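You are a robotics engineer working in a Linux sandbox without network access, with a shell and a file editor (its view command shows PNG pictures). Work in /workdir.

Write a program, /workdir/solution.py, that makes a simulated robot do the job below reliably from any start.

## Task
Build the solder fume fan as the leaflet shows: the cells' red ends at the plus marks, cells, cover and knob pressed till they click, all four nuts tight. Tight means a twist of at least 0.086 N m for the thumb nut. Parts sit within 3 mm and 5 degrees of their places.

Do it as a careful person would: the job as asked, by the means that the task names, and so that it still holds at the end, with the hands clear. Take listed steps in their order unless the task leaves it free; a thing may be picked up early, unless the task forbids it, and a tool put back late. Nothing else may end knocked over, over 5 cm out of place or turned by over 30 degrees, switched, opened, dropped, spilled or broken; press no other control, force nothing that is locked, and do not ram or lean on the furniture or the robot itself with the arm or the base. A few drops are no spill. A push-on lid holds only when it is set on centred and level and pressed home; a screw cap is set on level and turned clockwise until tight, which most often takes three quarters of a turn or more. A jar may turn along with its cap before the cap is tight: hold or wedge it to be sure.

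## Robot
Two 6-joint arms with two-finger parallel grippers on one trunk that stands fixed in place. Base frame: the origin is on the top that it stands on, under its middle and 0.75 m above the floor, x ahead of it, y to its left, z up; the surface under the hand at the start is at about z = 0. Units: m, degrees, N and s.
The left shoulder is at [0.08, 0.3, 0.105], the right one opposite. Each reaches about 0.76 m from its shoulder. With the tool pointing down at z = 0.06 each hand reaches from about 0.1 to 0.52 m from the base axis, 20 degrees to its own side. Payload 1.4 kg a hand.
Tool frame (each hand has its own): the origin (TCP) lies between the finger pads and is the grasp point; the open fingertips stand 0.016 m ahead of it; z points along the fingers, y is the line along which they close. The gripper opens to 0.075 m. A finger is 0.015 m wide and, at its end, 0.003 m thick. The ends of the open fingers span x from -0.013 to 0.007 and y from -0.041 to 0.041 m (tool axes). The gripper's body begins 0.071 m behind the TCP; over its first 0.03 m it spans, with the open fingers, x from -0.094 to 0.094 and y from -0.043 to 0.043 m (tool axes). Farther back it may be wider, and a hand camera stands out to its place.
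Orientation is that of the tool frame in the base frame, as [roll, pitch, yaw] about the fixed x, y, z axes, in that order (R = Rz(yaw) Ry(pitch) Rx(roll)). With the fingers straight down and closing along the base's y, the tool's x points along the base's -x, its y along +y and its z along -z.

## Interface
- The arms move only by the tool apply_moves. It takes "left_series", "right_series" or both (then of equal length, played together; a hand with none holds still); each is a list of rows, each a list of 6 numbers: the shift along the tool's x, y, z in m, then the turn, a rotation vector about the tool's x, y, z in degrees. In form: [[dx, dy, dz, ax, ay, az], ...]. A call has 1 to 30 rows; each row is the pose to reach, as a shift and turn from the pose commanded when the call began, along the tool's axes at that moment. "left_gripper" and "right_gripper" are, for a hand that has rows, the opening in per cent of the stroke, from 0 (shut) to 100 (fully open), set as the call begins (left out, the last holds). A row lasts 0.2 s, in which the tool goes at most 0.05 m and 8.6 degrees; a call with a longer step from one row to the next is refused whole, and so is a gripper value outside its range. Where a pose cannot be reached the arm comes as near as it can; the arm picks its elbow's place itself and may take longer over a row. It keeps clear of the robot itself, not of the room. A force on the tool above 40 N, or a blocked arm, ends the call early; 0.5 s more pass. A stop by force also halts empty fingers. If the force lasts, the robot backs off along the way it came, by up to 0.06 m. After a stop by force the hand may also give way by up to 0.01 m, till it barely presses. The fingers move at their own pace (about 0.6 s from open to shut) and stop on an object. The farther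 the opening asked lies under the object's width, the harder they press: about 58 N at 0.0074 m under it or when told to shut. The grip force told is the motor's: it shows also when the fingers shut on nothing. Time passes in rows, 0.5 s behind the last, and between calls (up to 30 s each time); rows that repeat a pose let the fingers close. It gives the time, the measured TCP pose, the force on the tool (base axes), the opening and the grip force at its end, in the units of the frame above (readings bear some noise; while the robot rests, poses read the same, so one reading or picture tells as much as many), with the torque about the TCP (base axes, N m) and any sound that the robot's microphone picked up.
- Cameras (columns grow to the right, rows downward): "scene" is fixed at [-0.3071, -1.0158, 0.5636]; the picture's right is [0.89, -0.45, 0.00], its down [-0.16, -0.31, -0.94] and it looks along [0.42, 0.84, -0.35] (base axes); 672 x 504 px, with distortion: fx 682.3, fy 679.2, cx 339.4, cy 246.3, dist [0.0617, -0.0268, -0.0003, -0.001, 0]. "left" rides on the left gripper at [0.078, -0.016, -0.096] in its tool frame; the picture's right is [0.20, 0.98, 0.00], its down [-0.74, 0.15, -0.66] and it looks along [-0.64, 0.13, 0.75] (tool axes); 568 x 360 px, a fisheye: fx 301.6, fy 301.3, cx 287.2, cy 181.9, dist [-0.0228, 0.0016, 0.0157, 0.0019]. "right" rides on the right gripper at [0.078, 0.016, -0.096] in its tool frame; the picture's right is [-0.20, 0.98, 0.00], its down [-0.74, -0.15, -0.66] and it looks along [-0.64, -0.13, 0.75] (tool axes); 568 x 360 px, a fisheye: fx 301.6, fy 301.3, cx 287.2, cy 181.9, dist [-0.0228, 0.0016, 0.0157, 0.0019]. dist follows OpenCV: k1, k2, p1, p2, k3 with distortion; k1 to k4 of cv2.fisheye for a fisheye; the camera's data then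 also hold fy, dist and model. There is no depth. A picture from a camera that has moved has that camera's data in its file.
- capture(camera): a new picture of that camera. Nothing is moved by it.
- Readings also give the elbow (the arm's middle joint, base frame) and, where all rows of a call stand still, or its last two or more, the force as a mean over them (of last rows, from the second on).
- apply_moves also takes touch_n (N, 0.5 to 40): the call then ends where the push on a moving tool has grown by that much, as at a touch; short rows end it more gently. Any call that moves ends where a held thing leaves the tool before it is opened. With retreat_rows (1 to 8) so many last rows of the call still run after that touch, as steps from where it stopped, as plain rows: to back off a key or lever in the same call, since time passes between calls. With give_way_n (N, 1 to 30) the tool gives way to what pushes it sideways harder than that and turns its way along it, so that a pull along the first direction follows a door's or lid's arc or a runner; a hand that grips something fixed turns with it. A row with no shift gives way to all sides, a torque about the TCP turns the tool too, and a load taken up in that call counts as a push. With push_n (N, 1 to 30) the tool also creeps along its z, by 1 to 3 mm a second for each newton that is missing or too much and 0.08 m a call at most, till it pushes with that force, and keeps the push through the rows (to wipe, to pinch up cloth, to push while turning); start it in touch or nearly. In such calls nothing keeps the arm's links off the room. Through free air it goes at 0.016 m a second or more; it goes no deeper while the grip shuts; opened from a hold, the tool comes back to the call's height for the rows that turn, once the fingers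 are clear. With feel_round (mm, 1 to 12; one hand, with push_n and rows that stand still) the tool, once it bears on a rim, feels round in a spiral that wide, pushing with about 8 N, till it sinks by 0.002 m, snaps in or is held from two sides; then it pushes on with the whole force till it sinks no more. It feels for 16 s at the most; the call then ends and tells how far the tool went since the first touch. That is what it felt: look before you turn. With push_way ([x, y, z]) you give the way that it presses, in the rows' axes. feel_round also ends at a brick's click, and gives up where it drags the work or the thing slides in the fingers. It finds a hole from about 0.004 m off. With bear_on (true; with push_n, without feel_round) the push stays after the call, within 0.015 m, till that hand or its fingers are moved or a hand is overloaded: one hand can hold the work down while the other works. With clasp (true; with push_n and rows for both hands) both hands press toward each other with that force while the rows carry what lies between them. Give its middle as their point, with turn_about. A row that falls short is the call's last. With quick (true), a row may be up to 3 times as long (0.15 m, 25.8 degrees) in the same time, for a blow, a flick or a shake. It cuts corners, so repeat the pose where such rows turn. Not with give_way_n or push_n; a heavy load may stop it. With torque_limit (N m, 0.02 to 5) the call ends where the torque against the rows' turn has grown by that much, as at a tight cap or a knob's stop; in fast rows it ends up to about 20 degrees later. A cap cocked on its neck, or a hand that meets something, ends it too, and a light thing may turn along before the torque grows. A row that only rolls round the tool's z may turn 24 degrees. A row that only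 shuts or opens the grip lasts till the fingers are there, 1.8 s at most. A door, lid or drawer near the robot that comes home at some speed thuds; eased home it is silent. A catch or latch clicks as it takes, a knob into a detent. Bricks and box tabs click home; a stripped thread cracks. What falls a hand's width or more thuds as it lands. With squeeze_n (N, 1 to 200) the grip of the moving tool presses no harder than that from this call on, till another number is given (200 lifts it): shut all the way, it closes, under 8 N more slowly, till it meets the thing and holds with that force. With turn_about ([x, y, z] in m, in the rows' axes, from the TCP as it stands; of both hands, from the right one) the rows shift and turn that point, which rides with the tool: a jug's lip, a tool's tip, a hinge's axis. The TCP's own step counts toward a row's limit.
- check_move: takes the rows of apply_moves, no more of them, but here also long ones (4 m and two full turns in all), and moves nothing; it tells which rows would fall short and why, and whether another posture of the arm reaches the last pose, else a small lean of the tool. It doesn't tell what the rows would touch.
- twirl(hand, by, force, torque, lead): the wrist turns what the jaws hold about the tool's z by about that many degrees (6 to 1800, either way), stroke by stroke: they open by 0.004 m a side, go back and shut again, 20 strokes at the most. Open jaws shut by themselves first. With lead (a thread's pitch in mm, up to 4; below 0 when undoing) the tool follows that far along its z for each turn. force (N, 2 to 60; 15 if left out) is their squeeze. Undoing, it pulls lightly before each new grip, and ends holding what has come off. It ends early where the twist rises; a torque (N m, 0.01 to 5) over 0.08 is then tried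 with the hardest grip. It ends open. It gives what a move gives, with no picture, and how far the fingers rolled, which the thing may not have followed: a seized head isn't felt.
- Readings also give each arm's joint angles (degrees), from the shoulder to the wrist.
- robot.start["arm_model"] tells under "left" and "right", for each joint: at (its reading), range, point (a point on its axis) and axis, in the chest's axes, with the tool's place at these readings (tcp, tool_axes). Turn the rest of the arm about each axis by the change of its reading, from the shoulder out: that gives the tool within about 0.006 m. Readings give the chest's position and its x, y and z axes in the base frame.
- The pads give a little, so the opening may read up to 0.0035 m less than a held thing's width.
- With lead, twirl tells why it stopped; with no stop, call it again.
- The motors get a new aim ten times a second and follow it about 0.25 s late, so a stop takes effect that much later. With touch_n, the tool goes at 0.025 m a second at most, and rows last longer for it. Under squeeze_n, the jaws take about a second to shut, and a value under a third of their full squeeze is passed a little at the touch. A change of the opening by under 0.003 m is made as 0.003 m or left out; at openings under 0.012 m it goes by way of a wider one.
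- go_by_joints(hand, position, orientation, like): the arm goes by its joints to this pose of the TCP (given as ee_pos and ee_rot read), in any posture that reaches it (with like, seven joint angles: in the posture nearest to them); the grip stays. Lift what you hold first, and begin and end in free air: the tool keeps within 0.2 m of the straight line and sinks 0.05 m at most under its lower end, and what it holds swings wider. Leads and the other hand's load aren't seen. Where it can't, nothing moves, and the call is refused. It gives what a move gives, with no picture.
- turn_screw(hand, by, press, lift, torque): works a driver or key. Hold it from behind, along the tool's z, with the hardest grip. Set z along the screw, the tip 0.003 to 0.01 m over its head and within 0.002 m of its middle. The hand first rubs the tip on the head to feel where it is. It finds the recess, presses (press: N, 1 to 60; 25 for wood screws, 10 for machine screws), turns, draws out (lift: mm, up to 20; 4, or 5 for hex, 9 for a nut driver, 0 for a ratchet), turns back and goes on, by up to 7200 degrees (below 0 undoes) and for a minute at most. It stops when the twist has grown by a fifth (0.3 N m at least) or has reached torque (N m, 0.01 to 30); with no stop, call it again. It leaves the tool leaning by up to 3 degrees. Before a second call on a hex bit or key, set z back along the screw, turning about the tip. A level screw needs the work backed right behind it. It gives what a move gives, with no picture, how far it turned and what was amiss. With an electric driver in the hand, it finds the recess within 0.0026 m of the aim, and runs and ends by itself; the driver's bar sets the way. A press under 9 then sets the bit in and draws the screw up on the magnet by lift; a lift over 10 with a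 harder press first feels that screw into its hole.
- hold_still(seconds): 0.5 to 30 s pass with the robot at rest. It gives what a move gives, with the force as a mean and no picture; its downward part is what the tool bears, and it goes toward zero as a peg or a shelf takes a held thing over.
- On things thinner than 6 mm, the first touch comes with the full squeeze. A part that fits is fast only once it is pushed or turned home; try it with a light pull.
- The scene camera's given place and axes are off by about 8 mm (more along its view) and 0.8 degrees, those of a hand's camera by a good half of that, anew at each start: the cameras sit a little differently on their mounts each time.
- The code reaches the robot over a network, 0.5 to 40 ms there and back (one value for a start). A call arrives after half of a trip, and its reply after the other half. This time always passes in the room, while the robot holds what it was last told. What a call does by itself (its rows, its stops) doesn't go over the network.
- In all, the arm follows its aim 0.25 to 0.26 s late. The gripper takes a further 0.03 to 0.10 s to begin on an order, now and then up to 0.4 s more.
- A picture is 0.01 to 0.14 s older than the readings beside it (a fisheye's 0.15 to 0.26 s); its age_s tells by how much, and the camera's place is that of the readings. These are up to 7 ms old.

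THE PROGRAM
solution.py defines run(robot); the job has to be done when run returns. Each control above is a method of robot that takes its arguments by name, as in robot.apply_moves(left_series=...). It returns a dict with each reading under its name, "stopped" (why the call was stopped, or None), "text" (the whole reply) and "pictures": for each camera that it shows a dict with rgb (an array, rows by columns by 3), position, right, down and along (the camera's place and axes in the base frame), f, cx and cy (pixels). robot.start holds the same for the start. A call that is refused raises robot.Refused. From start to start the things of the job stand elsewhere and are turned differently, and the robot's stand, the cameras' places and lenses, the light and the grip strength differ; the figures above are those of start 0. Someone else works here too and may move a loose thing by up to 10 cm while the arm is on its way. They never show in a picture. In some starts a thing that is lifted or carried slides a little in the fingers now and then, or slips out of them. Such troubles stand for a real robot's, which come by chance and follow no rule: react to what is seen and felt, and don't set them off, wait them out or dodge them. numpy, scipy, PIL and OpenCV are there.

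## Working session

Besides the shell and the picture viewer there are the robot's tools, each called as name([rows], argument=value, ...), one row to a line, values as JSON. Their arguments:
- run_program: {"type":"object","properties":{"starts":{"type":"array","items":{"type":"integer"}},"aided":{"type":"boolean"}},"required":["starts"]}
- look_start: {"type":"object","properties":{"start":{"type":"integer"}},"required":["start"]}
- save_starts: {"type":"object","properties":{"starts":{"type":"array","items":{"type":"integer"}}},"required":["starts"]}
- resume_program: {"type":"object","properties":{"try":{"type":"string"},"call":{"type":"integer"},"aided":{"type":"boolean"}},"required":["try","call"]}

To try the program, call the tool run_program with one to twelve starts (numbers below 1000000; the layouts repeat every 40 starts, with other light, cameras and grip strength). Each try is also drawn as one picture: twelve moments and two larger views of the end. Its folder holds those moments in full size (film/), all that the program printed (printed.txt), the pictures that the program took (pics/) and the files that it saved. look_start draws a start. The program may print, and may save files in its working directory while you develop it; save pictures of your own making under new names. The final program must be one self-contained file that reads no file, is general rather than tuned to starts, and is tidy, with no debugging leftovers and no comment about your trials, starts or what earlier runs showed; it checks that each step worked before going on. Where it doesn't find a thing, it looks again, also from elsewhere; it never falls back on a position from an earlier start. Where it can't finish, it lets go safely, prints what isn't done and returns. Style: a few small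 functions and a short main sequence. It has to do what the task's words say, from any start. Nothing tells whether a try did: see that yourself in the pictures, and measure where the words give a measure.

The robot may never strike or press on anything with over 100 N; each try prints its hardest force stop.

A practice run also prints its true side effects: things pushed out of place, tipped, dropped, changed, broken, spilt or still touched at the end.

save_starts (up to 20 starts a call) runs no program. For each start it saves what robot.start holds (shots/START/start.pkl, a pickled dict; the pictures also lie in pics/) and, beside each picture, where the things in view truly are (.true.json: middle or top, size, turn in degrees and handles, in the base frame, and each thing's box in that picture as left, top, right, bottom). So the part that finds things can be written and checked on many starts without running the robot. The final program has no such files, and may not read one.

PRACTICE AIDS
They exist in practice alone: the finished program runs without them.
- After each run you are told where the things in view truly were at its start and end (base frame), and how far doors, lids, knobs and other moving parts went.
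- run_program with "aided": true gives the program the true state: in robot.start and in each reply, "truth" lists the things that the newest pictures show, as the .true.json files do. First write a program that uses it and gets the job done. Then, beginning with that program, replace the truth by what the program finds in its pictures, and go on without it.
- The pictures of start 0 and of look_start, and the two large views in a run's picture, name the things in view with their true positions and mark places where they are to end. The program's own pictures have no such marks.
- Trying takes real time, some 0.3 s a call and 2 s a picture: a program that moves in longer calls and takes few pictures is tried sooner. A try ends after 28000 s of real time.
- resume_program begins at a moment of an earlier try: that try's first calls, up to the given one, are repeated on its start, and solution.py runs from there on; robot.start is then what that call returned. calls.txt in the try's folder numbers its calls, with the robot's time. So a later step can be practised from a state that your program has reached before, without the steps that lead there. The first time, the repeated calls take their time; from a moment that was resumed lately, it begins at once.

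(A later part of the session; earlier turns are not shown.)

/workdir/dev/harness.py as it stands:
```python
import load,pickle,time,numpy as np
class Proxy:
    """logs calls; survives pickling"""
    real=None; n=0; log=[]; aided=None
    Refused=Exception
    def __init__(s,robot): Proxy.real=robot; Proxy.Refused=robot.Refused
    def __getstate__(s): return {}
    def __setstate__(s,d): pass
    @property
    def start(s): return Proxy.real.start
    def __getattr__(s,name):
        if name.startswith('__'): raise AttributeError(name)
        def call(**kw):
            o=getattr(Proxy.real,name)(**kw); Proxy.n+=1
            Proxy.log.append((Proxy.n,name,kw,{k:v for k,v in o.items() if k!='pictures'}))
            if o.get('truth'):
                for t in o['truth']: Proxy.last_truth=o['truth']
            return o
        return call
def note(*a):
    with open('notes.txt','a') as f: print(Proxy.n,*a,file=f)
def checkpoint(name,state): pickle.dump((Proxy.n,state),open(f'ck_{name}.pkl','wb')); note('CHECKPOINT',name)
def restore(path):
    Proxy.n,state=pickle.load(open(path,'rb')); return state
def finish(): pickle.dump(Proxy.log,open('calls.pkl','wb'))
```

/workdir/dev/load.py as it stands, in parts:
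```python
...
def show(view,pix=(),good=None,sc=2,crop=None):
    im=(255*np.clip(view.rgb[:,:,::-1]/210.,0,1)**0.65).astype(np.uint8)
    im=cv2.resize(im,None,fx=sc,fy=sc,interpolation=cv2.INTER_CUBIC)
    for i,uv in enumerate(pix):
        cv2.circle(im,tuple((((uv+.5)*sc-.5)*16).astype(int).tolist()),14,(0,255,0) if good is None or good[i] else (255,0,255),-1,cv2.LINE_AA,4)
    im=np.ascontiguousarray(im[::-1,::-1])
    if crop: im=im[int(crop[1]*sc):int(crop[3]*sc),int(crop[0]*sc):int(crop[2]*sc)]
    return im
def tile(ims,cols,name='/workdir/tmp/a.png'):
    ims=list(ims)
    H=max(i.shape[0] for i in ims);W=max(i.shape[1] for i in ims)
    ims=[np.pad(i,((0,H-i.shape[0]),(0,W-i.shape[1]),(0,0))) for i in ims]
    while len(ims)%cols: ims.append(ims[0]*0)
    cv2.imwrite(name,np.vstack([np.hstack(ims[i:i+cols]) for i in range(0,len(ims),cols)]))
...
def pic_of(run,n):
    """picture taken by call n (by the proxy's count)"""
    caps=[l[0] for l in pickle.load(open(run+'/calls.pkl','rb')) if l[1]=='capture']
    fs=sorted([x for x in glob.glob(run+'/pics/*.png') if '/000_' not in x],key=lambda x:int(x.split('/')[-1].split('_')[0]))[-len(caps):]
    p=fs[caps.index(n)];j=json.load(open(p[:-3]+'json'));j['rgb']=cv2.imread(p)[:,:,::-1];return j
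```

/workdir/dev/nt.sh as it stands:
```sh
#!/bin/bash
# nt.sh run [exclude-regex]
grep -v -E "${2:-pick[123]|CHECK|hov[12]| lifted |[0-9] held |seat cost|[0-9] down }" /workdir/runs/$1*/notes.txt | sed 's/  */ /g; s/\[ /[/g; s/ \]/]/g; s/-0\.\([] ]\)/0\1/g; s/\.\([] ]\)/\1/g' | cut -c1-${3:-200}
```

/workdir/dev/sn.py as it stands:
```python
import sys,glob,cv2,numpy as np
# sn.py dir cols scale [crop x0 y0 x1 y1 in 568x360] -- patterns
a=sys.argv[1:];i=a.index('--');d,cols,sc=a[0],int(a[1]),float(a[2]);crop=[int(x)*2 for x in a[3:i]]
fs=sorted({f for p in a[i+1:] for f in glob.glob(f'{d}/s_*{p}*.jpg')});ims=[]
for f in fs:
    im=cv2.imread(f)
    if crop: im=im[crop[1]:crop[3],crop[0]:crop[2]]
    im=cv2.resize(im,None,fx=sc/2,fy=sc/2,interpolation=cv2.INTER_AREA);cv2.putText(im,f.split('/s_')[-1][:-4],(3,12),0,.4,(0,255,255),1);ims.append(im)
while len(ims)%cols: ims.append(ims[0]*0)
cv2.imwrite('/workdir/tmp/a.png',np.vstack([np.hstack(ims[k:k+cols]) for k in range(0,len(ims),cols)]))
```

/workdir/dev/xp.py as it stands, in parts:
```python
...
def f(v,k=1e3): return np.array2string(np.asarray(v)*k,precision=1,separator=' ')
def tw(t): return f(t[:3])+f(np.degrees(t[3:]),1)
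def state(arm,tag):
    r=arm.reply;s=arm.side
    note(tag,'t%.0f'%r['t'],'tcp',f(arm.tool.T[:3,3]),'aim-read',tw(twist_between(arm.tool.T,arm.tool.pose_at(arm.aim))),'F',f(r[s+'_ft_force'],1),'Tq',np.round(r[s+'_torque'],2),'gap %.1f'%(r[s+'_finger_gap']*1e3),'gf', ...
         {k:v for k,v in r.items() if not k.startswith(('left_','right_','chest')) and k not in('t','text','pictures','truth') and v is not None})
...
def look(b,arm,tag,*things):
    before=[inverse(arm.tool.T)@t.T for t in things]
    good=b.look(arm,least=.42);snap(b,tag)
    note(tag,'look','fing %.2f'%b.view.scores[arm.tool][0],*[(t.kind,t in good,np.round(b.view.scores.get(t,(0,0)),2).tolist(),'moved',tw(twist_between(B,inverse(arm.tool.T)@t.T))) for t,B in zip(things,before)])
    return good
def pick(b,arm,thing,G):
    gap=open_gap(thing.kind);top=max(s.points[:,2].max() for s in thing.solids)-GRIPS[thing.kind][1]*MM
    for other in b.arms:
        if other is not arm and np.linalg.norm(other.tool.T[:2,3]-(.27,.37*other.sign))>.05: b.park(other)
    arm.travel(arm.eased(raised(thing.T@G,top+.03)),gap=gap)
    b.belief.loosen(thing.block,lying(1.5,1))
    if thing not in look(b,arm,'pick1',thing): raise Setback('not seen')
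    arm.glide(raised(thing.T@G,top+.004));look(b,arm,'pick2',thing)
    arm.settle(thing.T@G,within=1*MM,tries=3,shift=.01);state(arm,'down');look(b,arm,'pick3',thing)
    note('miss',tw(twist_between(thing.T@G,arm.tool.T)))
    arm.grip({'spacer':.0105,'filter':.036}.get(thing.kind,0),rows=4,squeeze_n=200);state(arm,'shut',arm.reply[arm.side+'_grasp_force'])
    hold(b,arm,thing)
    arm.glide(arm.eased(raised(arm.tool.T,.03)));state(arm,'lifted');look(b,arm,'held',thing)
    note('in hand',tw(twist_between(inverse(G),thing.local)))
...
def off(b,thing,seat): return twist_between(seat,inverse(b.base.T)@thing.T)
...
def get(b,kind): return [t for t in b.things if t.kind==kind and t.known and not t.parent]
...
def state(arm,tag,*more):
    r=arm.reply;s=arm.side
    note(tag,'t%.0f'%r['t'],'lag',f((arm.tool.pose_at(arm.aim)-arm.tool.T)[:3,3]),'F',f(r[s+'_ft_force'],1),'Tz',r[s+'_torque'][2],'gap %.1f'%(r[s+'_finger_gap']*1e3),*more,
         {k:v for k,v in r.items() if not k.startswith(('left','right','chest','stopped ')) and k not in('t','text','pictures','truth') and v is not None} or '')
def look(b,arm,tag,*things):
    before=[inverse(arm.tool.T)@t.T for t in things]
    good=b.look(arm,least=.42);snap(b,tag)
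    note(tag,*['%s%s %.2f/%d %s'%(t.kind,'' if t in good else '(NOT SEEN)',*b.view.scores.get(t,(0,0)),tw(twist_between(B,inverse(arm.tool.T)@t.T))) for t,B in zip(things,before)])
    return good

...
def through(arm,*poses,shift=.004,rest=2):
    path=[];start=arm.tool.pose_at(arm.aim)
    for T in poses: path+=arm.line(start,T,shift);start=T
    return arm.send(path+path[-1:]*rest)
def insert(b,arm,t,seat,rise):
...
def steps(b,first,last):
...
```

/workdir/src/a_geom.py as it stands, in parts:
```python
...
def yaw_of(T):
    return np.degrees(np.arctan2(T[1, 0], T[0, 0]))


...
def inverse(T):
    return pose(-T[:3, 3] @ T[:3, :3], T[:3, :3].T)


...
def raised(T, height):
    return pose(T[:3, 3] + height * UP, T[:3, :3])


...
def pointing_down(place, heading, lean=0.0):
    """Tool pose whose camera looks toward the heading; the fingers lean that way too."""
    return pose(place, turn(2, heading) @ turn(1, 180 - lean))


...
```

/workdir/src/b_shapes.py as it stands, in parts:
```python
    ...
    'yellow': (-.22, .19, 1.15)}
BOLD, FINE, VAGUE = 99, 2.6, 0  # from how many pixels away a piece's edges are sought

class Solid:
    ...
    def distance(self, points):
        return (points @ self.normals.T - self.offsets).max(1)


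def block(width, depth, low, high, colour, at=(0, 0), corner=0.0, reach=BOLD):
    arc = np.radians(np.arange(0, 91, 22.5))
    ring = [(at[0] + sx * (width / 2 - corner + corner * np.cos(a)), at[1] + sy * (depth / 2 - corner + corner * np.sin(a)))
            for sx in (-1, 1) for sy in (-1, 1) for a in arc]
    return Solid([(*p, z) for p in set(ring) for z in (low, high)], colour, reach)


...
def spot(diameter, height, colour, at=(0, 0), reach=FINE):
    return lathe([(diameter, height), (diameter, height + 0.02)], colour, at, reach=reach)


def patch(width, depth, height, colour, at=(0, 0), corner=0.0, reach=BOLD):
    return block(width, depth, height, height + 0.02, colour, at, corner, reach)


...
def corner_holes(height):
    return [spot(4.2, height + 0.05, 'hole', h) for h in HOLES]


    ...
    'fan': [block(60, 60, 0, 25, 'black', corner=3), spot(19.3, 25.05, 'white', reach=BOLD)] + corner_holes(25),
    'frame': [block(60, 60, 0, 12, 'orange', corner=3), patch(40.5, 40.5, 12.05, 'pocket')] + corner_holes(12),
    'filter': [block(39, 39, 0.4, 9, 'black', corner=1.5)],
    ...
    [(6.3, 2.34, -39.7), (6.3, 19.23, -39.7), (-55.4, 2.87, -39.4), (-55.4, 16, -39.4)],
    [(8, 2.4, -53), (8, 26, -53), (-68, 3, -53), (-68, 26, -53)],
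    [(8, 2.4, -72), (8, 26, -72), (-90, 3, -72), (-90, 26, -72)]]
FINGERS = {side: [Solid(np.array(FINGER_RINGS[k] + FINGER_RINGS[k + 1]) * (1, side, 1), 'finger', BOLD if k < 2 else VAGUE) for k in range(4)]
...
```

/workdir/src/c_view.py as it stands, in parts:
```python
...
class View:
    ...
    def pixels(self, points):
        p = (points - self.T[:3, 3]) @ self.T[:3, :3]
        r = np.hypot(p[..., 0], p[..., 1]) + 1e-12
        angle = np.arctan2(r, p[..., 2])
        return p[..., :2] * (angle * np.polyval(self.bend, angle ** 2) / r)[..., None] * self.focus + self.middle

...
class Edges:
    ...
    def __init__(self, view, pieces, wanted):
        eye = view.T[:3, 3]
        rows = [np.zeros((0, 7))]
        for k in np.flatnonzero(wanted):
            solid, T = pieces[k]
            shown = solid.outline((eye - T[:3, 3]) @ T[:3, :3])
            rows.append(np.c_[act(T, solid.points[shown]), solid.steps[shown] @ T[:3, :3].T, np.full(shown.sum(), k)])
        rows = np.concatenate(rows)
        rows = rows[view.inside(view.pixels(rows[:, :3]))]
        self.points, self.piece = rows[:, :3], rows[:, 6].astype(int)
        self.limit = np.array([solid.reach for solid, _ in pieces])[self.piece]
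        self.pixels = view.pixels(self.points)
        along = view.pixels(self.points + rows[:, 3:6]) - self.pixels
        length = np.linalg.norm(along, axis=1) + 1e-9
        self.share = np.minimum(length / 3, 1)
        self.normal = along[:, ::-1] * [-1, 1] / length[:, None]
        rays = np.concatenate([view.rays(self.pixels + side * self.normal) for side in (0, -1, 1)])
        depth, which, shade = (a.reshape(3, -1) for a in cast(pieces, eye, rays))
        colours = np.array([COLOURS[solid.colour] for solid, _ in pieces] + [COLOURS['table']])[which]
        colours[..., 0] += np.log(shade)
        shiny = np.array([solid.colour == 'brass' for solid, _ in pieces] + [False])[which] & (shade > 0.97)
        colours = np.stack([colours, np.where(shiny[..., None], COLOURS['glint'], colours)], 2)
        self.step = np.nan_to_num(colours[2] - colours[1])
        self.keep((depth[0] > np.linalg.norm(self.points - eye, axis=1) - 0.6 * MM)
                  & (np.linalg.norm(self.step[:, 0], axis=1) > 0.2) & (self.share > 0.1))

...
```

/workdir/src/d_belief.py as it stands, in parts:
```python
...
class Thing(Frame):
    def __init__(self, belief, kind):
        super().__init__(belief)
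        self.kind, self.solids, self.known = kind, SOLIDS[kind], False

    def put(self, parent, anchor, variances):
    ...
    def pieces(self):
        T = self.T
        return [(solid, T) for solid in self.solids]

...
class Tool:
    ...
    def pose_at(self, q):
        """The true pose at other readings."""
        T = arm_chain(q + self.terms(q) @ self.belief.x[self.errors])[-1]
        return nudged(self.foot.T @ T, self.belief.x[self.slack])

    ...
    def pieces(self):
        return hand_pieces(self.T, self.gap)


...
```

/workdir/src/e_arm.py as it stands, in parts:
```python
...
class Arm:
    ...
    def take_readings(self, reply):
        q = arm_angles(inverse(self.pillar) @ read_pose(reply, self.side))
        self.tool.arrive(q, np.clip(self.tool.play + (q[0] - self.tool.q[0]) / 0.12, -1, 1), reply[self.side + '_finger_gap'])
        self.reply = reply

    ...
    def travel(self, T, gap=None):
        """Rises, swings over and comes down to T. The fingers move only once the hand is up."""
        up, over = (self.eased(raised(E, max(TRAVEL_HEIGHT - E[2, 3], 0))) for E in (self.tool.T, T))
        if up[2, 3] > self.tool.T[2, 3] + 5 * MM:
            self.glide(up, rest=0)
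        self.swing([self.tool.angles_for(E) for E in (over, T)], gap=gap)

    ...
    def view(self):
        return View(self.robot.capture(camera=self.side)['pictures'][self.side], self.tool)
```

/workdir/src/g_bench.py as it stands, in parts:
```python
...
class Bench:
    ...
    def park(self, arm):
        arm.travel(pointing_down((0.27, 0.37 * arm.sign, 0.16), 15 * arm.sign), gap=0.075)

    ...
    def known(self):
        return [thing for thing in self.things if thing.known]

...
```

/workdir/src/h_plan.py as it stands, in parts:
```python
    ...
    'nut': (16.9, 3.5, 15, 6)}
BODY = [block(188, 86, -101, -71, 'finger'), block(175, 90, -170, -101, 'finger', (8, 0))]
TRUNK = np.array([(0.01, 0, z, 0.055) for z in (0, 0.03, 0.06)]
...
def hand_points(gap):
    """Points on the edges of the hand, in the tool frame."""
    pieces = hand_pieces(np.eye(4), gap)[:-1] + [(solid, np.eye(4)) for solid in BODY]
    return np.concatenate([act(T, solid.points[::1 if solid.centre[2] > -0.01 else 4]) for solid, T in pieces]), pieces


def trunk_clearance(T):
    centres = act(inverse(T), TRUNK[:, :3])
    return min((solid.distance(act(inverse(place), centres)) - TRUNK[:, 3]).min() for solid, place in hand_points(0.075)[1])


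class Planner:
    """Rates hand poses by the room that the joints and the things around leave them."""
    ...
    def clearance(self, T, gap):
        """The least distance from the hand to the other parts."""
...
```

resume_program(try="016_start0", call=219)

```text
start 0: the program crashed; ended at 483 s after 110 calls; force stops 0; side effects: none; picture: runs/017_start0/film.png
truly, at the start (base frame, m): fume fan base middle [0.19, -0.067, 0.037], turned -170.0 degrees; rubber spacer middle [0.224, 0.082, 0.005], turned 175.0 degrees; rubber spacer middle [0.174, 0.088, 0.005], turned 149.0 degrees; rubber spacer middle [0.181, 0.051, 0.005], turned 111.0 degrees; rubber spacer middle [0.32, -0.083, 0.005], turned 92.0 degrees; square fan middle [0.465, 0.112, 0.013], turned -55.0 degrees; filter frame middle [0.471, -0.158, 0.006], turned -156.0 degrees; carbon filter middle [0.042, -0.099, 0.005], turned -76.0 degrees; fan guard middle [0.368, 0.022, 0.016], turned -92.0 degrees; round cell middle [0.352, 0.121, 0.014], turned -92.0 degrees; round cell middle [0.39, 0.12, 0.014], turned 88.0 degrees; thumb nut middle [0.135, 0.119, 0.006], turned 124.0 degrees; thumb nut middle [0.123, 0.021, 0.006], turned -149.0 degrees; thumb nut middle [0.195, 0.136, 0.006], turned -33.0 degrees; thumb nut middle [0.273, 0.154, 0.006], turned 137.0 degrees; cell cover middle [0.34, -0.17, 0.012], turned -139.0 degrees
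truly, at the end (base frame, m): fume fan base middle [0.19, -0.068, 0.037], turned -170.0 degrees; rubber spacer middle [0.12, -0.063, 0.021], turned 164.0 degrees; rubber spacer middle [0.13, -0.112, 0.021], turned 122.0 degrees; square fan middle [0.15, -0.084, 0.038], turned -80.0 degrees; filter frame middle [0.15, -0.083, 0.056], turned -80.0 degrees; carbon filter middle [0.15, -0.083, 0.057], turned -80.0 degrees; fan guard middle [0.369, 0.022, 0.016], turned -92.0 degrees; thumb nut middle [0.135, 0.119, 0.006], turned 124.0 degrees; thumb nut middle [0.123, 0.021, 0.006], turned -149.0 degrees; thumb nut middle [0.195, 0.136, 0.006], turned -33.0 degrees; thumb nut middle [0.273, 0.154, 0.006], turned 137.0 degrees; cell cover middle [0.23, -0.069, 0.028], turned -170.0 degrees; fan parts holder middle [0.371, 0.074, 0.007], turned -92.0 degrees; green t-shirt middle [0.326, -0.345, 0.024], its own corners (two of the hem, then the upper outer ends) [[0.319, -0.315, 0.001], [0.307, -0.337, 0.001], [0.35, -0.394, 0.001], [0.246, -0.328, 0.007]], the middle of its top edge [0.387, -0.344, 0.01], 23% lying open; ball top middle [0.472, 0.204, 0.022], turned -90.0 degrees; red arcade button middle [0.409, 0.245, 0.016], turned 58.0 degrees
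Traceback (most recent call last):
  File "solution.py", line 5, in run
    try: steps(b,7,13)
         ~~~~~^^^^^^^^
  File "/workdir/dev/xp.py", line 113, in steps
    arm,G,t=plan(b,kind,seat,rise+.004);pick(b,arm,t,G);seat=seat_pose(b,arm,t,seat,rise+.004)
                                        ~~~~^^^^^^^^^^^
  File "/workdir/dev/xp.py", line 24, in pick
    if thing not in look(b,arm,'pick1',thing): raise Setback('not seen')
                                               ^^^^^^^^^^^^^^^^^^^^^^^^^
load.Setback: not seen
```

```bash
cd /workdir; dev/nt.sh 017 "pick[123] [a-z]* |CHECK|hov1 [a-z]* |hov2 [a-z]* | lifted |[0-9] held [a-z]* |seat cost|[0-9] down | miss | open |[0-9] in [a-z]* [0-9]|placed [a-z]* [0-9]| eased" 130
```

```text
219 ===== 7 spacer
219 plan spacer 1.8192290827814603 right lean 0.0
229 shut t342 lag [-0.8 0.2 0.1] F [1.3 2.1 1.5] Tz -0.01 gap 11.5 4.2 
231 in hand [-0.4 -0.2 -2][-0.1 -0.4 -0.6]
236 hover [0.3 0.3 58.3][-0.2 -0.1 -0.2]
237 peck t353 lag [1 0.1 -0.8] F [0.3 -0.9 1.1] Tz 0.05 gap 11.9 [0.7 -0.3 50.8][-0.3 0.1 -0.2] 
238 slide t355 lag [-0.7 -0.4 -1.9] F [-0.5 0.2 1] Tz -0.04 gap 11.9 [-0.5 -0.5 33.9][0 -0.1 0.1] 
239 slide t357 lag [-0.1 -0.4 -2.1] F [-0.7 -0.3 1.3] Tz -0.01 gap 11.9 [-0.4 -0.5 16.1][-0.1 -0.1 0.1] 
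240 slide t360 lag [0.6 -0.1 -4.4] F [0.5 0.3 2.9] Tz 0.03 gap 11.9 [0.2 -0.2 0.4][-0.1 -0.1 0.2] 
242 [0.1 -0.1 0.7][-0.1 -0.3 0.3]
245 placed off [0.3 0.2 -0.5][0.2 -0.1 0]
245 ===== 8 fan
245 plan fan 2.532072435008561 left lean 10.000000000000028
256 shut t381 lag [-0.1 0.5 0.9] F [-2 1.3 -0.6] Tz -0.01 gap 59.0 57.5 
258 in hand [-0.7 0.1 -1.2][0.1 -0.3 0]
263 hover [0.1 0.6 47.5][-0.2 0 0.2]
264 peck t393 lag [-0.3 0.4 1] F [-0.1 -1.3 0] Tz 0.0 gap 59.0 [0.1 0 40][-0.3 0 -0.1] 
265 slide t394 lag [0.2 0.6 -0.1] F [0 0.1 -0.4] Tz 0.02 gap 59.0 [-0.1 0.1 26.1][-0.2 0.1 -0.1] 
266 slide t396 lag [-0.4 0.5 -2.9] F [0.1 0.5 -0.3] Tz -0.02 gap 59.0 [-0.3 0.1 13.9][-0.1 0.1 -0.1] 
267 slide t398 lag [0 0.1 -3] F [-0.1 -0.5 1.3] Tz -0.02 gap 59.0 [-0.2 -0.2 -1][0 0.1 -0.1] 
269 [0 0.4 -0.6][0.1 0 -0.1]
272 placed off [0 0.6 -0.7][0.3 0.3 -0.1]
272 ===== 9 frame
272 plan frame 2.9499543993597186 right lean 10.000000000000028
282 shut t419 lag [0.3 1 -2.3] F [0.7 -0.7 0.8] Tz 0.03 gap 59.0 57.9 
284 in hand [-0.6 -0.2 0.3][-0.1 -0.1 0]
289 hover [-0.5 0.1 25.4][0.3 0.1 -0.2]
290 peck t431 lag [0.2 0.1 -1] F [0.1 1.1 0.1] Tz 0.0 gap 59.0 [0.5 0.2 16.9][0.4 -0.1 -0.1] 
291 slide t433 lag [0.2 -0.3 -0.7] F [0.5 0.2 -0.1] Tz 0.01 gap 59.0 [0.4 -0.2 6.7][0.3 -0.1 -0.2] 
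292 slide t434 lag [0.5 -0.6 -4] F [0.7 0.3 3.5] Tz 0.04 gap 59.0 [0.6 -0.6 0][0.2 0 -0.1] 
294 [-0.2 -0.2 0.1][0.3 0.1 -0.2]
297 placed off [-0.3 0.1 0.1][0 0.1 -0.1]
297 ===== 10 filter
297 plan filter 22.481291406046832 right lean 0.0
307 shut t452 lag [-2.1 3.5 -9.1] F [-0.1 -1.1 10.9] Tz -0.19 gap 38.2 14.3 
309 in hand [2.6 -0.1 3.5][0.1 0.9 0]
314 hover [-1.3 -0.9 11.8][-0.1 0.2 -0.3]
316 hover [0.5 0.5 11.6][0.1 0.1 -0.3]
318 hover [0.3 -0.6 12.2][-0.1 0.2 0.1]
319 peck t469 lag [0 -0.9 -1.7] F [-0.1 -0.3 1.7] Tz 0.01 gap 38.2 [0.1 -0.5 4.7][-0.1 0.2 0.1] 
320 slide t470 lag [0.3 -0.2 0.2] F [0.1 -1.2 0.4] Tz -0.02 gap 38.2 [0.6 0.2 5.8][0.1 0 0.2] 
322 [0.2 -0.2 4.5][0 0.1 0.3]
325 placed filter(NOT SEEN) 0.00/0 [0.2 -0.1 0][-0.1 0 0] base 0.93/165 [0.2 0 0][-0.1 0 0]
325 placed off [0 0 0][0 0 0]
325 ===== 11 guard
325 plan guard 2.7658097756176208 left lean 10.000000000000028
329 pick1 guard(NOT SEEN) 0.00/0 [-0.1 0.1 -0.2][0 0 0]
```

```bash
cd /workdir/runs/017_start0; grep -E "^(29[89]|30[0-9]) " notes.txt | sed 's/  */ /g' | cut -c1-170; ls s_30* s_32* | tr '\n' ' '; python3 /workdir/dev/sn.py . 3 1.1 110 60 460 300 -- 303_ 306_ 309_ 322_ 325_ 329_
```

```text
300 pick1 filter 0.94/77 [-0.3 -0.4 0.2][0. 0.1 0.1]
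302 pick2 filter 0.96/79 [0.1 0.2 0. ][ 0. 0.1 -0.1]
305 down t451 lag [ -1.6 -2. -10.1] F [-1. -1.1 10.1] Tz -0.02 gap 50.8 
306 pick3 filter 0.95/80 [0. 0. 0.1][0. 0.1 0. ]
306 miss [1.1 1.1 4.5][ 0.3 -0.6 -0.3]
307 shut t452 lag [-2.1 3.5 -9.1] F [-0.1 -1.1 10.9] Tz -0.19 gap 38.2 14.3 
308 lifted t454 lag [-0.2 -0.1 0.5] F [-0.3 0.1 -1.7] Tz 0.01 gap 38.2 
309 held filter 0.93/67 [ 1.7 -0.1 0.1][ 0.1 0.2 -0. ]
309 in hand [ 2.6 -0.1 3.5][ 0.1 0.9 -0. ]
309 seat cost 5.730013875574707
309 CHECKPOINT h10
s_300_pick1.jpg s_302_pick2.jpg s_306_pick3.jpg s_309_held.jpg s_322_in.jpg s_325_placed.jpg s_329_pick1.jpg 
```

View /workdir/tmp/a.png

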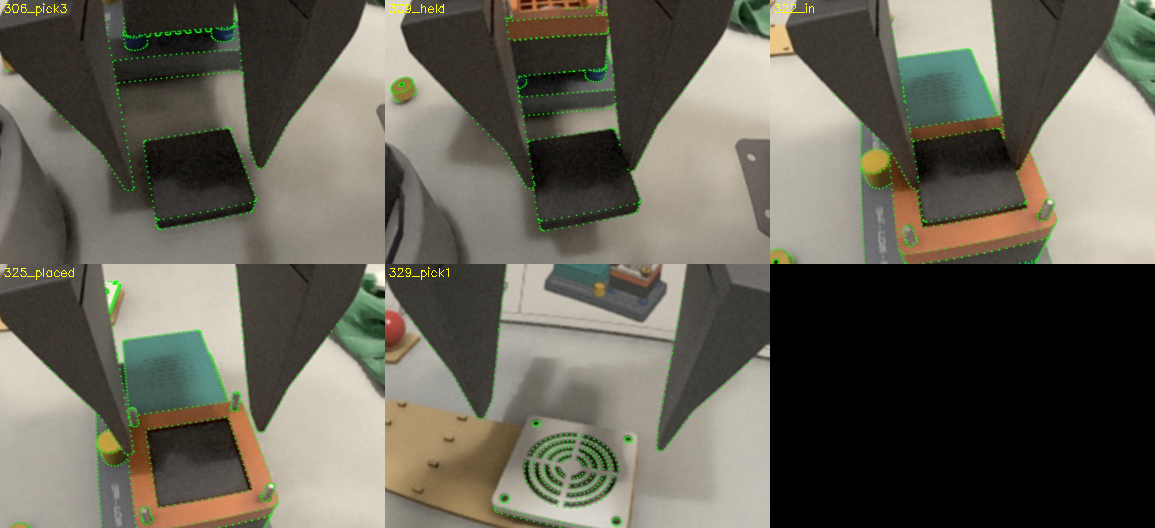

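```bash
cd /workdir/dev; cat > t_dbg.py <<'EOF'
from xp import *
run='/workdir/runs/017_start0'
b=restore(run+'/ck_d9.pkl');L={l[0]:l for l in pickle.load(open(run+'/calls.pkl','rb'))}
arm=b.arms[1];arm.take_readings(L[305][3]);T=arm.tool.T;print(T[:3,3],yaw_of(T),arm.tool.q)
t=get(b,'filter')[0];p=Planner(b,t);print('things',p.clearance(T,.051),'trunk',trunk_clearance(T))
pts,own=hand_points(.051)
for th in b.known():
    if th is t: continue
    for so,pl in th.pieces():
        q=act(inverse(T),act(pl,so.points))
        for k,(s,P) in enumerate(own):
            d=s.distance(q-P[:3,3])
            if d.min()<.012: print(th.kind,so.colour,k,f(d.min()),f(q[d.argmin()]))
print([ (n,L[n][3]['right_ft_force'],L[n][3]['right_torque']) for n in (303,304,305,307)])
im=cv2.imread(sorted(glob.glob(run+'/film/*'))[9]);print(sorted(os.listdir(run+'/film')));cv2.imwrite('/workdir/tmp/a.png',im[150:,130:520])
EOF
python3 t_dbg.py
```

```text
[ 0.05 -0.1   0.02] -166.77970384635063 [ 80.45  -8.47 135.94  53.83   2.04 -64.42]
things 0.01131491160944785 trunk -0.011199956271177106
base steel 5 11.5 [-80.7 -34.  -49. ]
base steel 7 11.3 [-80.7 -34.  -49. ]
[(303, [-1.4, -1.5, 5.2], [0.03, -0.5, 0.04]), (304, [0.2, 0.1, 6.5], [-0.11, -0.63, 0.0]), (305, [-1.0, -1.1, 10.1], [-0.03, -0.97, -0.02]), (307, [-0.1, -1.1, 10.9], [0.11, -0.83, -0.19])]
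['00_282s.png', '01_298s.png', '02_315s.png', '03_335s.png', '04_355s.png', '05_375s.png', '06_375s.png', '07_396s.png', '08_417s.png', '09_441s.png', '10_467s.png', '11_483s.png']
```

```bash
cd /workdir/dev; cat > t_dbg.py <<'EOF'
from xp import *
import json
run='/workdir/runs/017_start0'
b=restore(run+'/ck_d9.pkl');L={l[0]:l for l in pickle.load(open(run+'/calls.pkl','rb'))}
ims=[]
for fn,box in (('/workdir/runs/016_start0/film/10_370s.png',(500,200,670,370)),(run+'/film/09_441s.png',(200,200,420,420)),(run+'/film/10_467s.png',(200,200,420,420))):
    im=cv2.imread(fn)[box[1]:box[3],box[0]:box[2]];ims.append(cv2.resize((255*np.clip(im/200,0,1)**.5).astype(np.uint8),(400,400),interpolation=cv2.INTER_CUBIC))
im=pic_of(run,306)['rgb'][::-1,::-1,::-1];im=cv2.resize((255*np.clip(im/200,0,1)**.5).astype(np.uint8),None,fx=2.11,fy=2.11)[:400,:1200]
cv2.imwrite('/workdir/tmp/a.png',np.vstack([np.hstack(ims)[:,:im.shape[1]],im]))
EOF
python3 t_dbg.py
```

```text
(no output)
```

View /workdir/tmp/a.png

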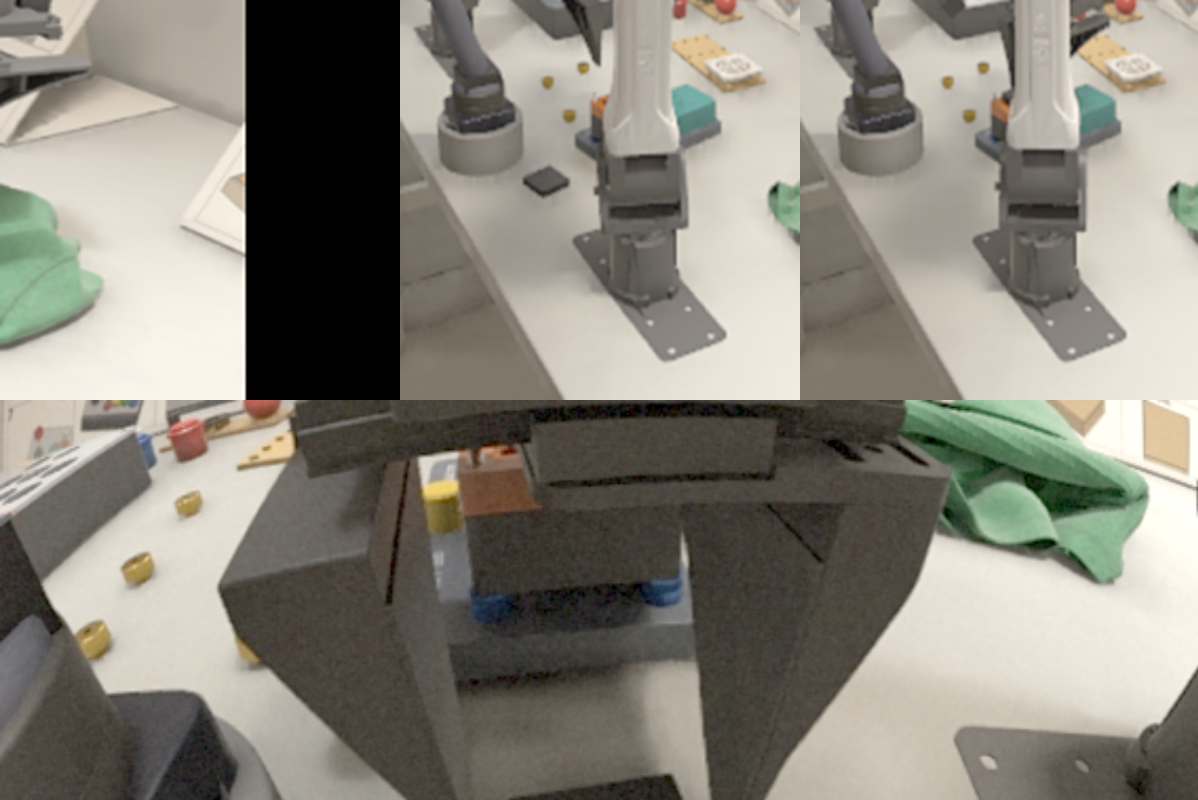

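```bash
cd /workdir; cat > solution.py <<'EOF'
import sys; sys.path.insert(0,'/workdir/dev')
from xp import *
def run(robot):
    r=Proxy(robot);b=restore('/workdir/runs/011_start0/ck_stock.pkl');L,R=b.arms;out=[]
    try:
        L.travel(pointing_down((.28,.10,.15),-90,45))
        for h,g in ((0,.05),(90,.05)):
            R.travel(pointing_down((.25 if h==0 else .28,-.08 if h==0 else -.14,.11),h),gap=g);b.look(L);out.append((b.view,R.tool.T,R.tool.gap))
        b.park(R)
        L.travel(pointing_down((.16,.13,.15),-135,35));b.look(L);out.append((b.view,None,None))
        pickle.dump(out,open('out.pkl','wb'))
    finally: finish()
EOF
cat > dev/t_dbg.py <<'EOF'
from xp import *
out=pickle.load(open(glob.glob('/workdir/runs/018*/out.pkl')[0],'rb'));ims=[]
for k,(v,T,g) in enumerate(out):
    if T is None: continue
    u,w=np.meshgrid(np.arange(-130,130,.5),np.arange(-200,30,.5))
    P=np.stack([u,0*u+(25+8)*np.sign((v.T[:3,3]-T[:3,3])@T[:3,1]),w],-1) if k==0 else np.stack([0*u-60,u,w],-1)
    im=cv2.remap(v.rgb,v.pixels(act(T,P*MM)).astype(np.float32),None,cv2.INTER_CUBIC);im=(255*np.clip(im[:,:,::-1]/170,0,1)**.5).astype(np.uint8).copy()
    for a in range(-120,130,20):
        for c in range(-200,30,20): cv2.circle(im,((a+130)*2,(c+200)*2),2 if a and c else 3,(0,0,255) if a and c else (255,0,0),-1)
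    ims.append(im)
tile(ims,2)
EOF
```

```text
(no output)
```

resume_program(try="011_start0", call=34)

```text
start 0: the program ran to its end; ended at 73 s after 10 calls; force stops 0; side effects: none; picture: runs/018_start0/film.png
truly, at the start (base frame, m): fume fan base middle [0.19, -0.067, 0.037], turned -170.0 degrees; rubber spacer middle [0.224, 0.082, 0.005], turned 175.0 degrees; rubber spacer middle [0.174, 0.088, 0.005], turned 149.0 degrees; rubber spacer middle [0.181, 0.051, 0.005], turned 111.0 degrees; rubber spacer middle [0.32, -0.083, 0.005], turned 92.0 degrees; square fan middle [0.465, 0.112, 0.013], turned -55.0 degrees; filter frame middle [0.471, -0.158, 0.006], turned -156.0 degrees; carbon filter middle [0.042, -0.099, 0.005], turned -76.0 degrees; fan guard middle [0.368, 0.022, 0.016], turned -92.0 degrees; round cell middle [0.352, 0.121, 0.014], turned -92.0 degrees; round cell middle [0.39, 0.12, 0.014], turned 88.0 degrees; thumb nut middle [0.135, 0.119, 0.006], turned 124.0 degrees; thumb nut middle [0.123, 0.021, 0.006], turned -149.0 degrees; thumb nut middle [0.195, 0.136, 0.006], turned -33.0 degrees; thumb nut middle [0.273, 0.154, 0.006], turned 137.0 degrees; cell cover middle [0.34, -0.17, 0.012], turned -139.0 degrees
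truly, at the end (base frame, m): fume fan base middle [0.19, -0.067, 0.037], turned -170.0 degrees; rubber spacer middle [0.224, 0.082, 0.005], turned 175.0 degrees; rubber spacer middle [0.174, 0.088, 0.005], turned 149.0 degrees; rubber spacer middle [0.181, 0.051, 0.005], turned 111.0 degrees; rubber spacer middle [0.32, -0.083, 0.005], turned 92.0 degrees; square fan middle [0.465, 0.112, 0.013], turned -55.0 degrees; filter frame middle [0.471, -0.158, 0.006], turned -156.0 degrees; carbon filter middle [0.042, -0.099, 0.005], turned -76.0 degrees; fan guard middle [0.368, 0.022, 0.016], turned -92.0 degrees; round cell middle [0.352, 0.121, 0.014], turned -92.0 degrees; round cell middle [0.39, 0.12, 0.014], turned 88.0 degrees; thumb nut middle [0.135, 0.119, 0.006], turned 124.0 degrees; thumb nut middle [0.123, 0.021, 0.006], turned -149.0 degrees; thumb nut middle [0.195, 0.136, 0.006], turned -33.0 degrees; thumb nut middle [0.273, 0.154, 0.006], turned 137.0 degrees; cell cover middle [0.34, -0.17, 0.012], turned -139.0 degrees
```

```bash
cd /workdir/dev; python3 t_dbg.py
```

```text
(no output)
```

View /workdir/tmp/a.png

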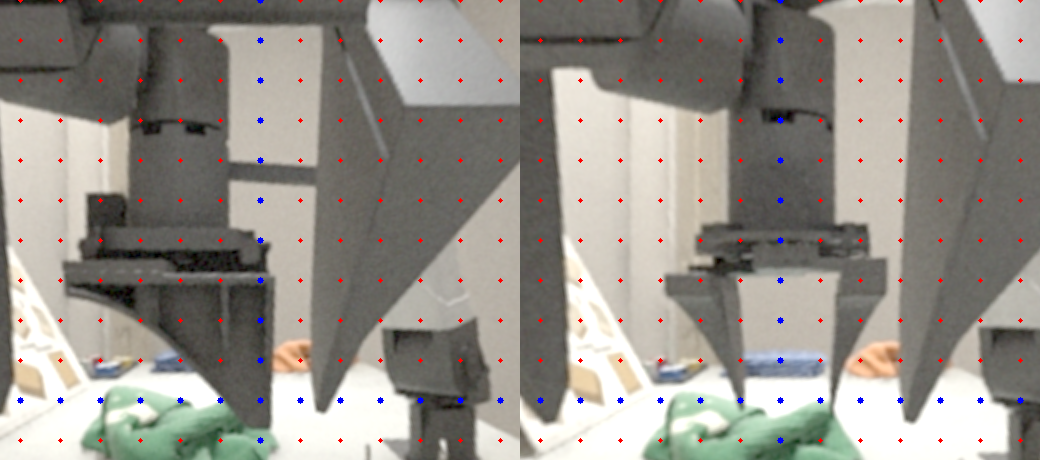

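```bash
cd /workdir; python3 - <<'EOF'
s=open('src/b_shapes.py').read()
s=s.replace('''    [(8, 2.4, -53), (8, 26, -53), (-68, 3, -53), (-68, 26, -53)],
    [(8, 2.4, -72), (8, 26, -72), (-90, 3, -72), (-90, 26, -72)]]''','''    [(8, 2.4, -51), (8, 26, -51), (-95, 3, -51), (-95, 26, -51)],
    [(8, 2.4, -72), (8, 28, -72), (-95, 3, -72), (-95, 28, -72)]]''')
s=s.replace("BOLD, FINE, VAGUE = 99, 2.6, 0  # from how many pixels away a piece's edges are sought","BOLD, PLAIN, FINE, VAGUE = 99, 5, 2, 0  # from how many mm away a piece's edges are sought")
s=s.replace("spot(4.2, height + 0.05, 'hole', h)","spot(4.2, height + 0.05, 'hole', h, PLAIN)")
s=s.replace('''    'frame': [block(60, 60, 0, 12, 'orange', corner=3), patch(40.5, 40.5, 12.05, 'pocket')] + corner_holes(12),''',
'''    'frame': [block(60, 9.75, 0, 12, 'orange', (0, y), 3) for y in (-25.1, 25.1)] + corner_holes(12)
    + [block(9.75, 54, 0, 12, 'orange', (x, 0)) for x in (-25.1, 25.1)] + [block(41, 41, 0, 2, 'pocket', reach=VAGUE)],''')
open('src/b_shapes.py','w').write(s)
s=open('src/c_view.py').read()
s=s.replace("        self.limit = np.array([solid.reach for solid, _ in pieces])[self.piece]\n","""        self.limit = np.array([solid.reach for solid, _ in pieces])[self.piece] * MM
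        self.limit = np.maximum(self.limit * view.focus[0] / np.linalg.norm(self.points - eye, axis=1), 2.6)
""")
open('src/c_view.py','w').write(s)
s=open('src/h_plan.py').read()
s=s.replace("BODY = [block(188, 86, -101, -71, 'finger'), block(175, 90, -170, -101, 'finger', (8, 0))]","""BODY = [block(98, 88, -101, -62, 'finger', (-44, 0)), block(58, 58, -190, -101, 'finger', (-44, 0)),
        block(36, 70, -118, -74, 'finger', (78, 0)), block(80, 44, -124, -90, 'finger', (22, 0))]""")
open('src/h_plan.py','w').write(s)
EOF
cd dev; cat > t_dbg.py <<'EOF'
from xp import *
v=pickle.load(open(glob.glob('/workdir/runs/018*/out.pkl')[0],'rb'))[2][0];a=np.linspace(0,6.28,40);P=[]
for x,z,r in [(0,0,.05),(0,.045,.05),(0,.09,.035),(0,.13,.022),(-.015,.17,.02),(-.03,.21,.02)]: P.append(np.c_[x+r*np.cos(a),r*np.sin(a),z+0*a])
b=restore('/workdir/runs/011_start0/ck_stock.pkl');print(b.base.T[:3,3],[a.tool.foot.T[:3,3] for a in b.arms])
cv2.imwrite('/workdir/tmp/a.png',show(v,v.pixels(np.concatenate(P)+(b.base.T[:3,3]-(.19,-.067,0))),sc=1.6))
EOF
python3 t_dbg.py
```

```text
[ 0.19 -0.07  0.  ] [array([0.06, 0.3 , 0.11]), array([ 0.06, -0.3 ,  0.11])]
```

View /workdir/tmp/a.png

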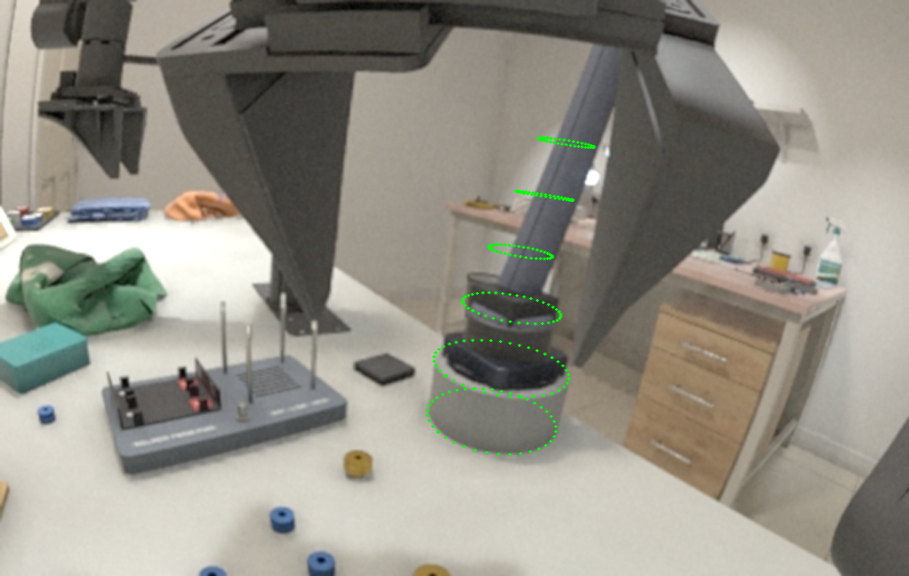

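```bash
cd /workdir/dev; python3 t_stock.py | cut -c1-150; cat > t_dbg.py <<'EOF'
from xp import *
a=np.linspace(0,6.28,40);P=[];ims=[]
for x,z,r in [(0,0,.05),(0,.045,.05),(0,.09,.035)]: P.append(np.c_[x+r*np.cos(a),r*np.sin(a),z+0*a])
for s in (7,10):
    b,views=pickle.load(open(f'/workdir/runs/010_start{s}/stock.pkl','rb'));print([f(a.tool.foot.T[:3,3]) for a in b.arms])
    for k in (5,13): v=views[k];c=v.size-1-v.pixels(np.array([0,0,.04]));ims.append(show(v,v.pixels(np.concatenate(P)),sc=1.5,crop=(max(c[0]-90,0),max(c[1]-90,0),c[0]+90,c[1]+90)))
tile(ims,4)
EOF
python3 t_dbg.py
```

```text
007_start0 26s shift [ 2.45 -4.42] rot 0.2 err med 0.7 max 1.3(nut) yaw 0.5(cover) z 0.2(base) fing 0.93 []
010_start1 26s shift [ 1.87 -0.63] rot -0.5 err med 0.7 max 1.3(spacer) yaw 0.4(frame) z 0.2(base) fing 0.93 []
010_start10 25s shift [-14.56   2.02] rot -0.2 err med 0.6 max 1.6(cell) yaw 0.5(frame) z 0.3(base) fing 0.88 []
010_start2 25s shift [-10.97  -6.26] rot 0.2 err med 0.6 max 1.5(cell) yaw 0.4(base) z 0.3(cell) fing 0.93 []
010_start5 24s shift [0.38 4.04] rot -0.3 err med 0.6 max 1.3(spacer) yaw 0.5(base) z 0.5(cell) fing 0.92 []
010_start6 25s shift [-4.16 -1.49] rot -0.3 err med 0.9 max 1.4(spacer) yaw 0.6(fan) z 0.3(base) fing 0.94 []
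010_start7 24s shift [21.68  0.58] rot 0.2 err med 0.7 max 1.2(filter) yaw 0.4(base) z 0.2(base) fing 0.89 []
010_start8 24s shift [11.4  -1.16] rot 0.3 err med 0.5 max 1.1(cell) yaw 0.4(base) z 0.2(base) fing 0.92 []
010_start9 24s shift [-7.77  1.54] rot -0.4 err med 0.5 max 1.2(filter) yaw 0.3(cover) z 0.2(base) fing 0.94 []
['[ 60.4 307.1 113.2]', '[  70.5 -303.5  109.7]']
['[ 77.4 303.7 105.7]', '[  44.1 -302.1  111.1]']
```

View /workdir/tmp/a.png

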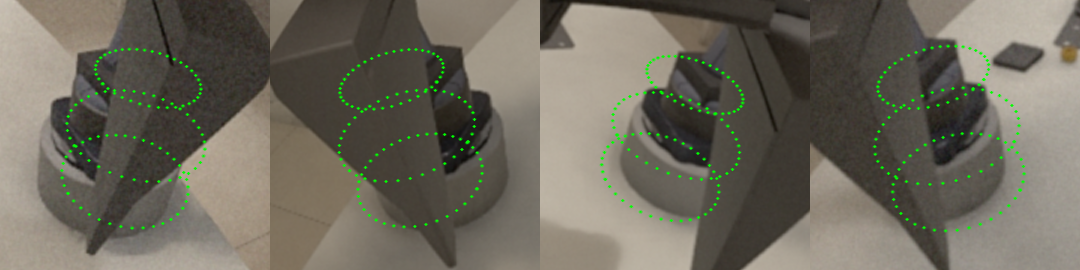

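```bash
cd /workdir; python3 - <<'EOF'
s=open('src/d_belief.py').read()
s=s.replace("        self.kind, self.solids, self.known = kind, SOLIDS[kind], False\n","        self.kind, self.known = kind, False\n")
s=s.replace("for solid in self.solids]","for solid in SOLIDS[self.kind]]")
open('src/d_belief.py','w').write(s)
s=open('dev/xp.py').read()
s=s.replace("thing.solids","SOLIDS[thing.kind]")
open('dev/xp.py','w').write(s)
EOF
cat > solution.py <<'EOF'
import sys; sys.path.insert(0,'/workdir/dev')
from xp import *
def run(robot):
    r=Proxy(robot);b=restore('/workdir/runs/017_start0/ck_d10.pkl')
    try:
        steps(b,11,13)
        b,arm,t,seat=restore('ck_n12.pkl')
        goal=lambda h: raised(b.base.T@seat@inverse(t.local),h)
        through(arm,raised(arm.tool.pose_at(arm.aim),-.009));state(arm,'peck',tw(off(b,t,seat)));look(b,arm,'peck',t,b.base);note(tw(off(b,t,seat)))
        b.view=None;checkpoint('p12',(b,arm,t,seat))
    finally: finish()
EOF
```

```text
(no output)
```

resume_program(try="017_start0", call=325)

```text
start 0: the program ran to its end; ended at 551 s after 48 calls; force stops 0; side effects: ff nut0 is still touched; picture: runs/019_start0/film.png
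truly, at the start (base frame, m): fume fan base middle [0.19, -0.067, 0.037], turned -170.0 degrees; rubber spacer middle [0.224, 0.082, 0.005], turned 175.0 degrees; rubber spacer middle [0.174, 0.088, 0.005], turned 149.0 degrees; rubber spacer middle [0.181, 0.051, 0.005], turned 111.0 degrees; rubber spacer middle [0.32, -0.083, 0.005], turned 92.0 degrees; square fan middle [0.465, 0.112, 0.013], turned -55.0 degrees; filter frame middle [0.471, -0.158, 0.006], turned -156.0 degrees; carbon filter middle [0.042, -0.099, 0.005], turned -76.0 degrees; fan guard middle [0.368, 0.022, 0.016], turned -92.0 degrees; round cell middle [0.352, 0.121, 0.014], turned -92.0 degrees; round cell middle [0.39, 0.12, 0.014], turned 88.0 degrees; thumb nut middle [0.135, 0.119, 0.006], turned 124.0 degrees; thumb nut middle [0.123, 0.021, 0.006], turned -149.0 degrees; thumb nut middle [0.195, 0.136, 0.006], turned -33.0 degrees; thumb nut middle [0.273, 0.154, 0.006], turned 137.0 degrees; cell cover middle [0.34, -0.17, 0.012], turned -139.0 degrees
truly, at the end (base frame, m): fume fan base middle [0.19, -0.068, 0.037], turned -170.0 degrees; rubber spacer middle [0.179, -0.103, 0.021], turned -147.0 degrees; rubber spacer middle [0.121, -0.063, 0.021], turned 164.0 degrees; rubber spacer middle [0.17, -0.054, 0.021], turned 40.0 degrees; rubber spacer middle [0.13, -0.112, 0.021], turned 122.0 degrees; square fan middle [0.15, -0.083, 0.038], turned -80.0 degrees; filter frame middle [0.15, -0.083, 0.056], turned -80.0 degrees; carbon filter middle [0.15, -0.083, 0.057], turned -80.0 degrees; fan guard middle [0.15, -0.083, 0.065], turned -170.0 degrees; thumb nut middle [0.13, -0.112, 0.077], turned 148.0 degrees; thumb nut middle [0.123, 0.021, 0.006], turned -149.0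 degrees; thumb nut middle [0.195, 0.136, 0.006], turned -33.0 degrees; thumb nut middle [0.273, 0.154, 0.006], turned 137.0 degrees; cell cover middle [0.231, -0.068, 0.028], turned -170.0 degrees; speed knob middle [0.18, -0.035, 0.026], turned 69.0 degrees; arcade stick case middle [0.277, 0.365, 0.042], turned -90.0 degrees
```

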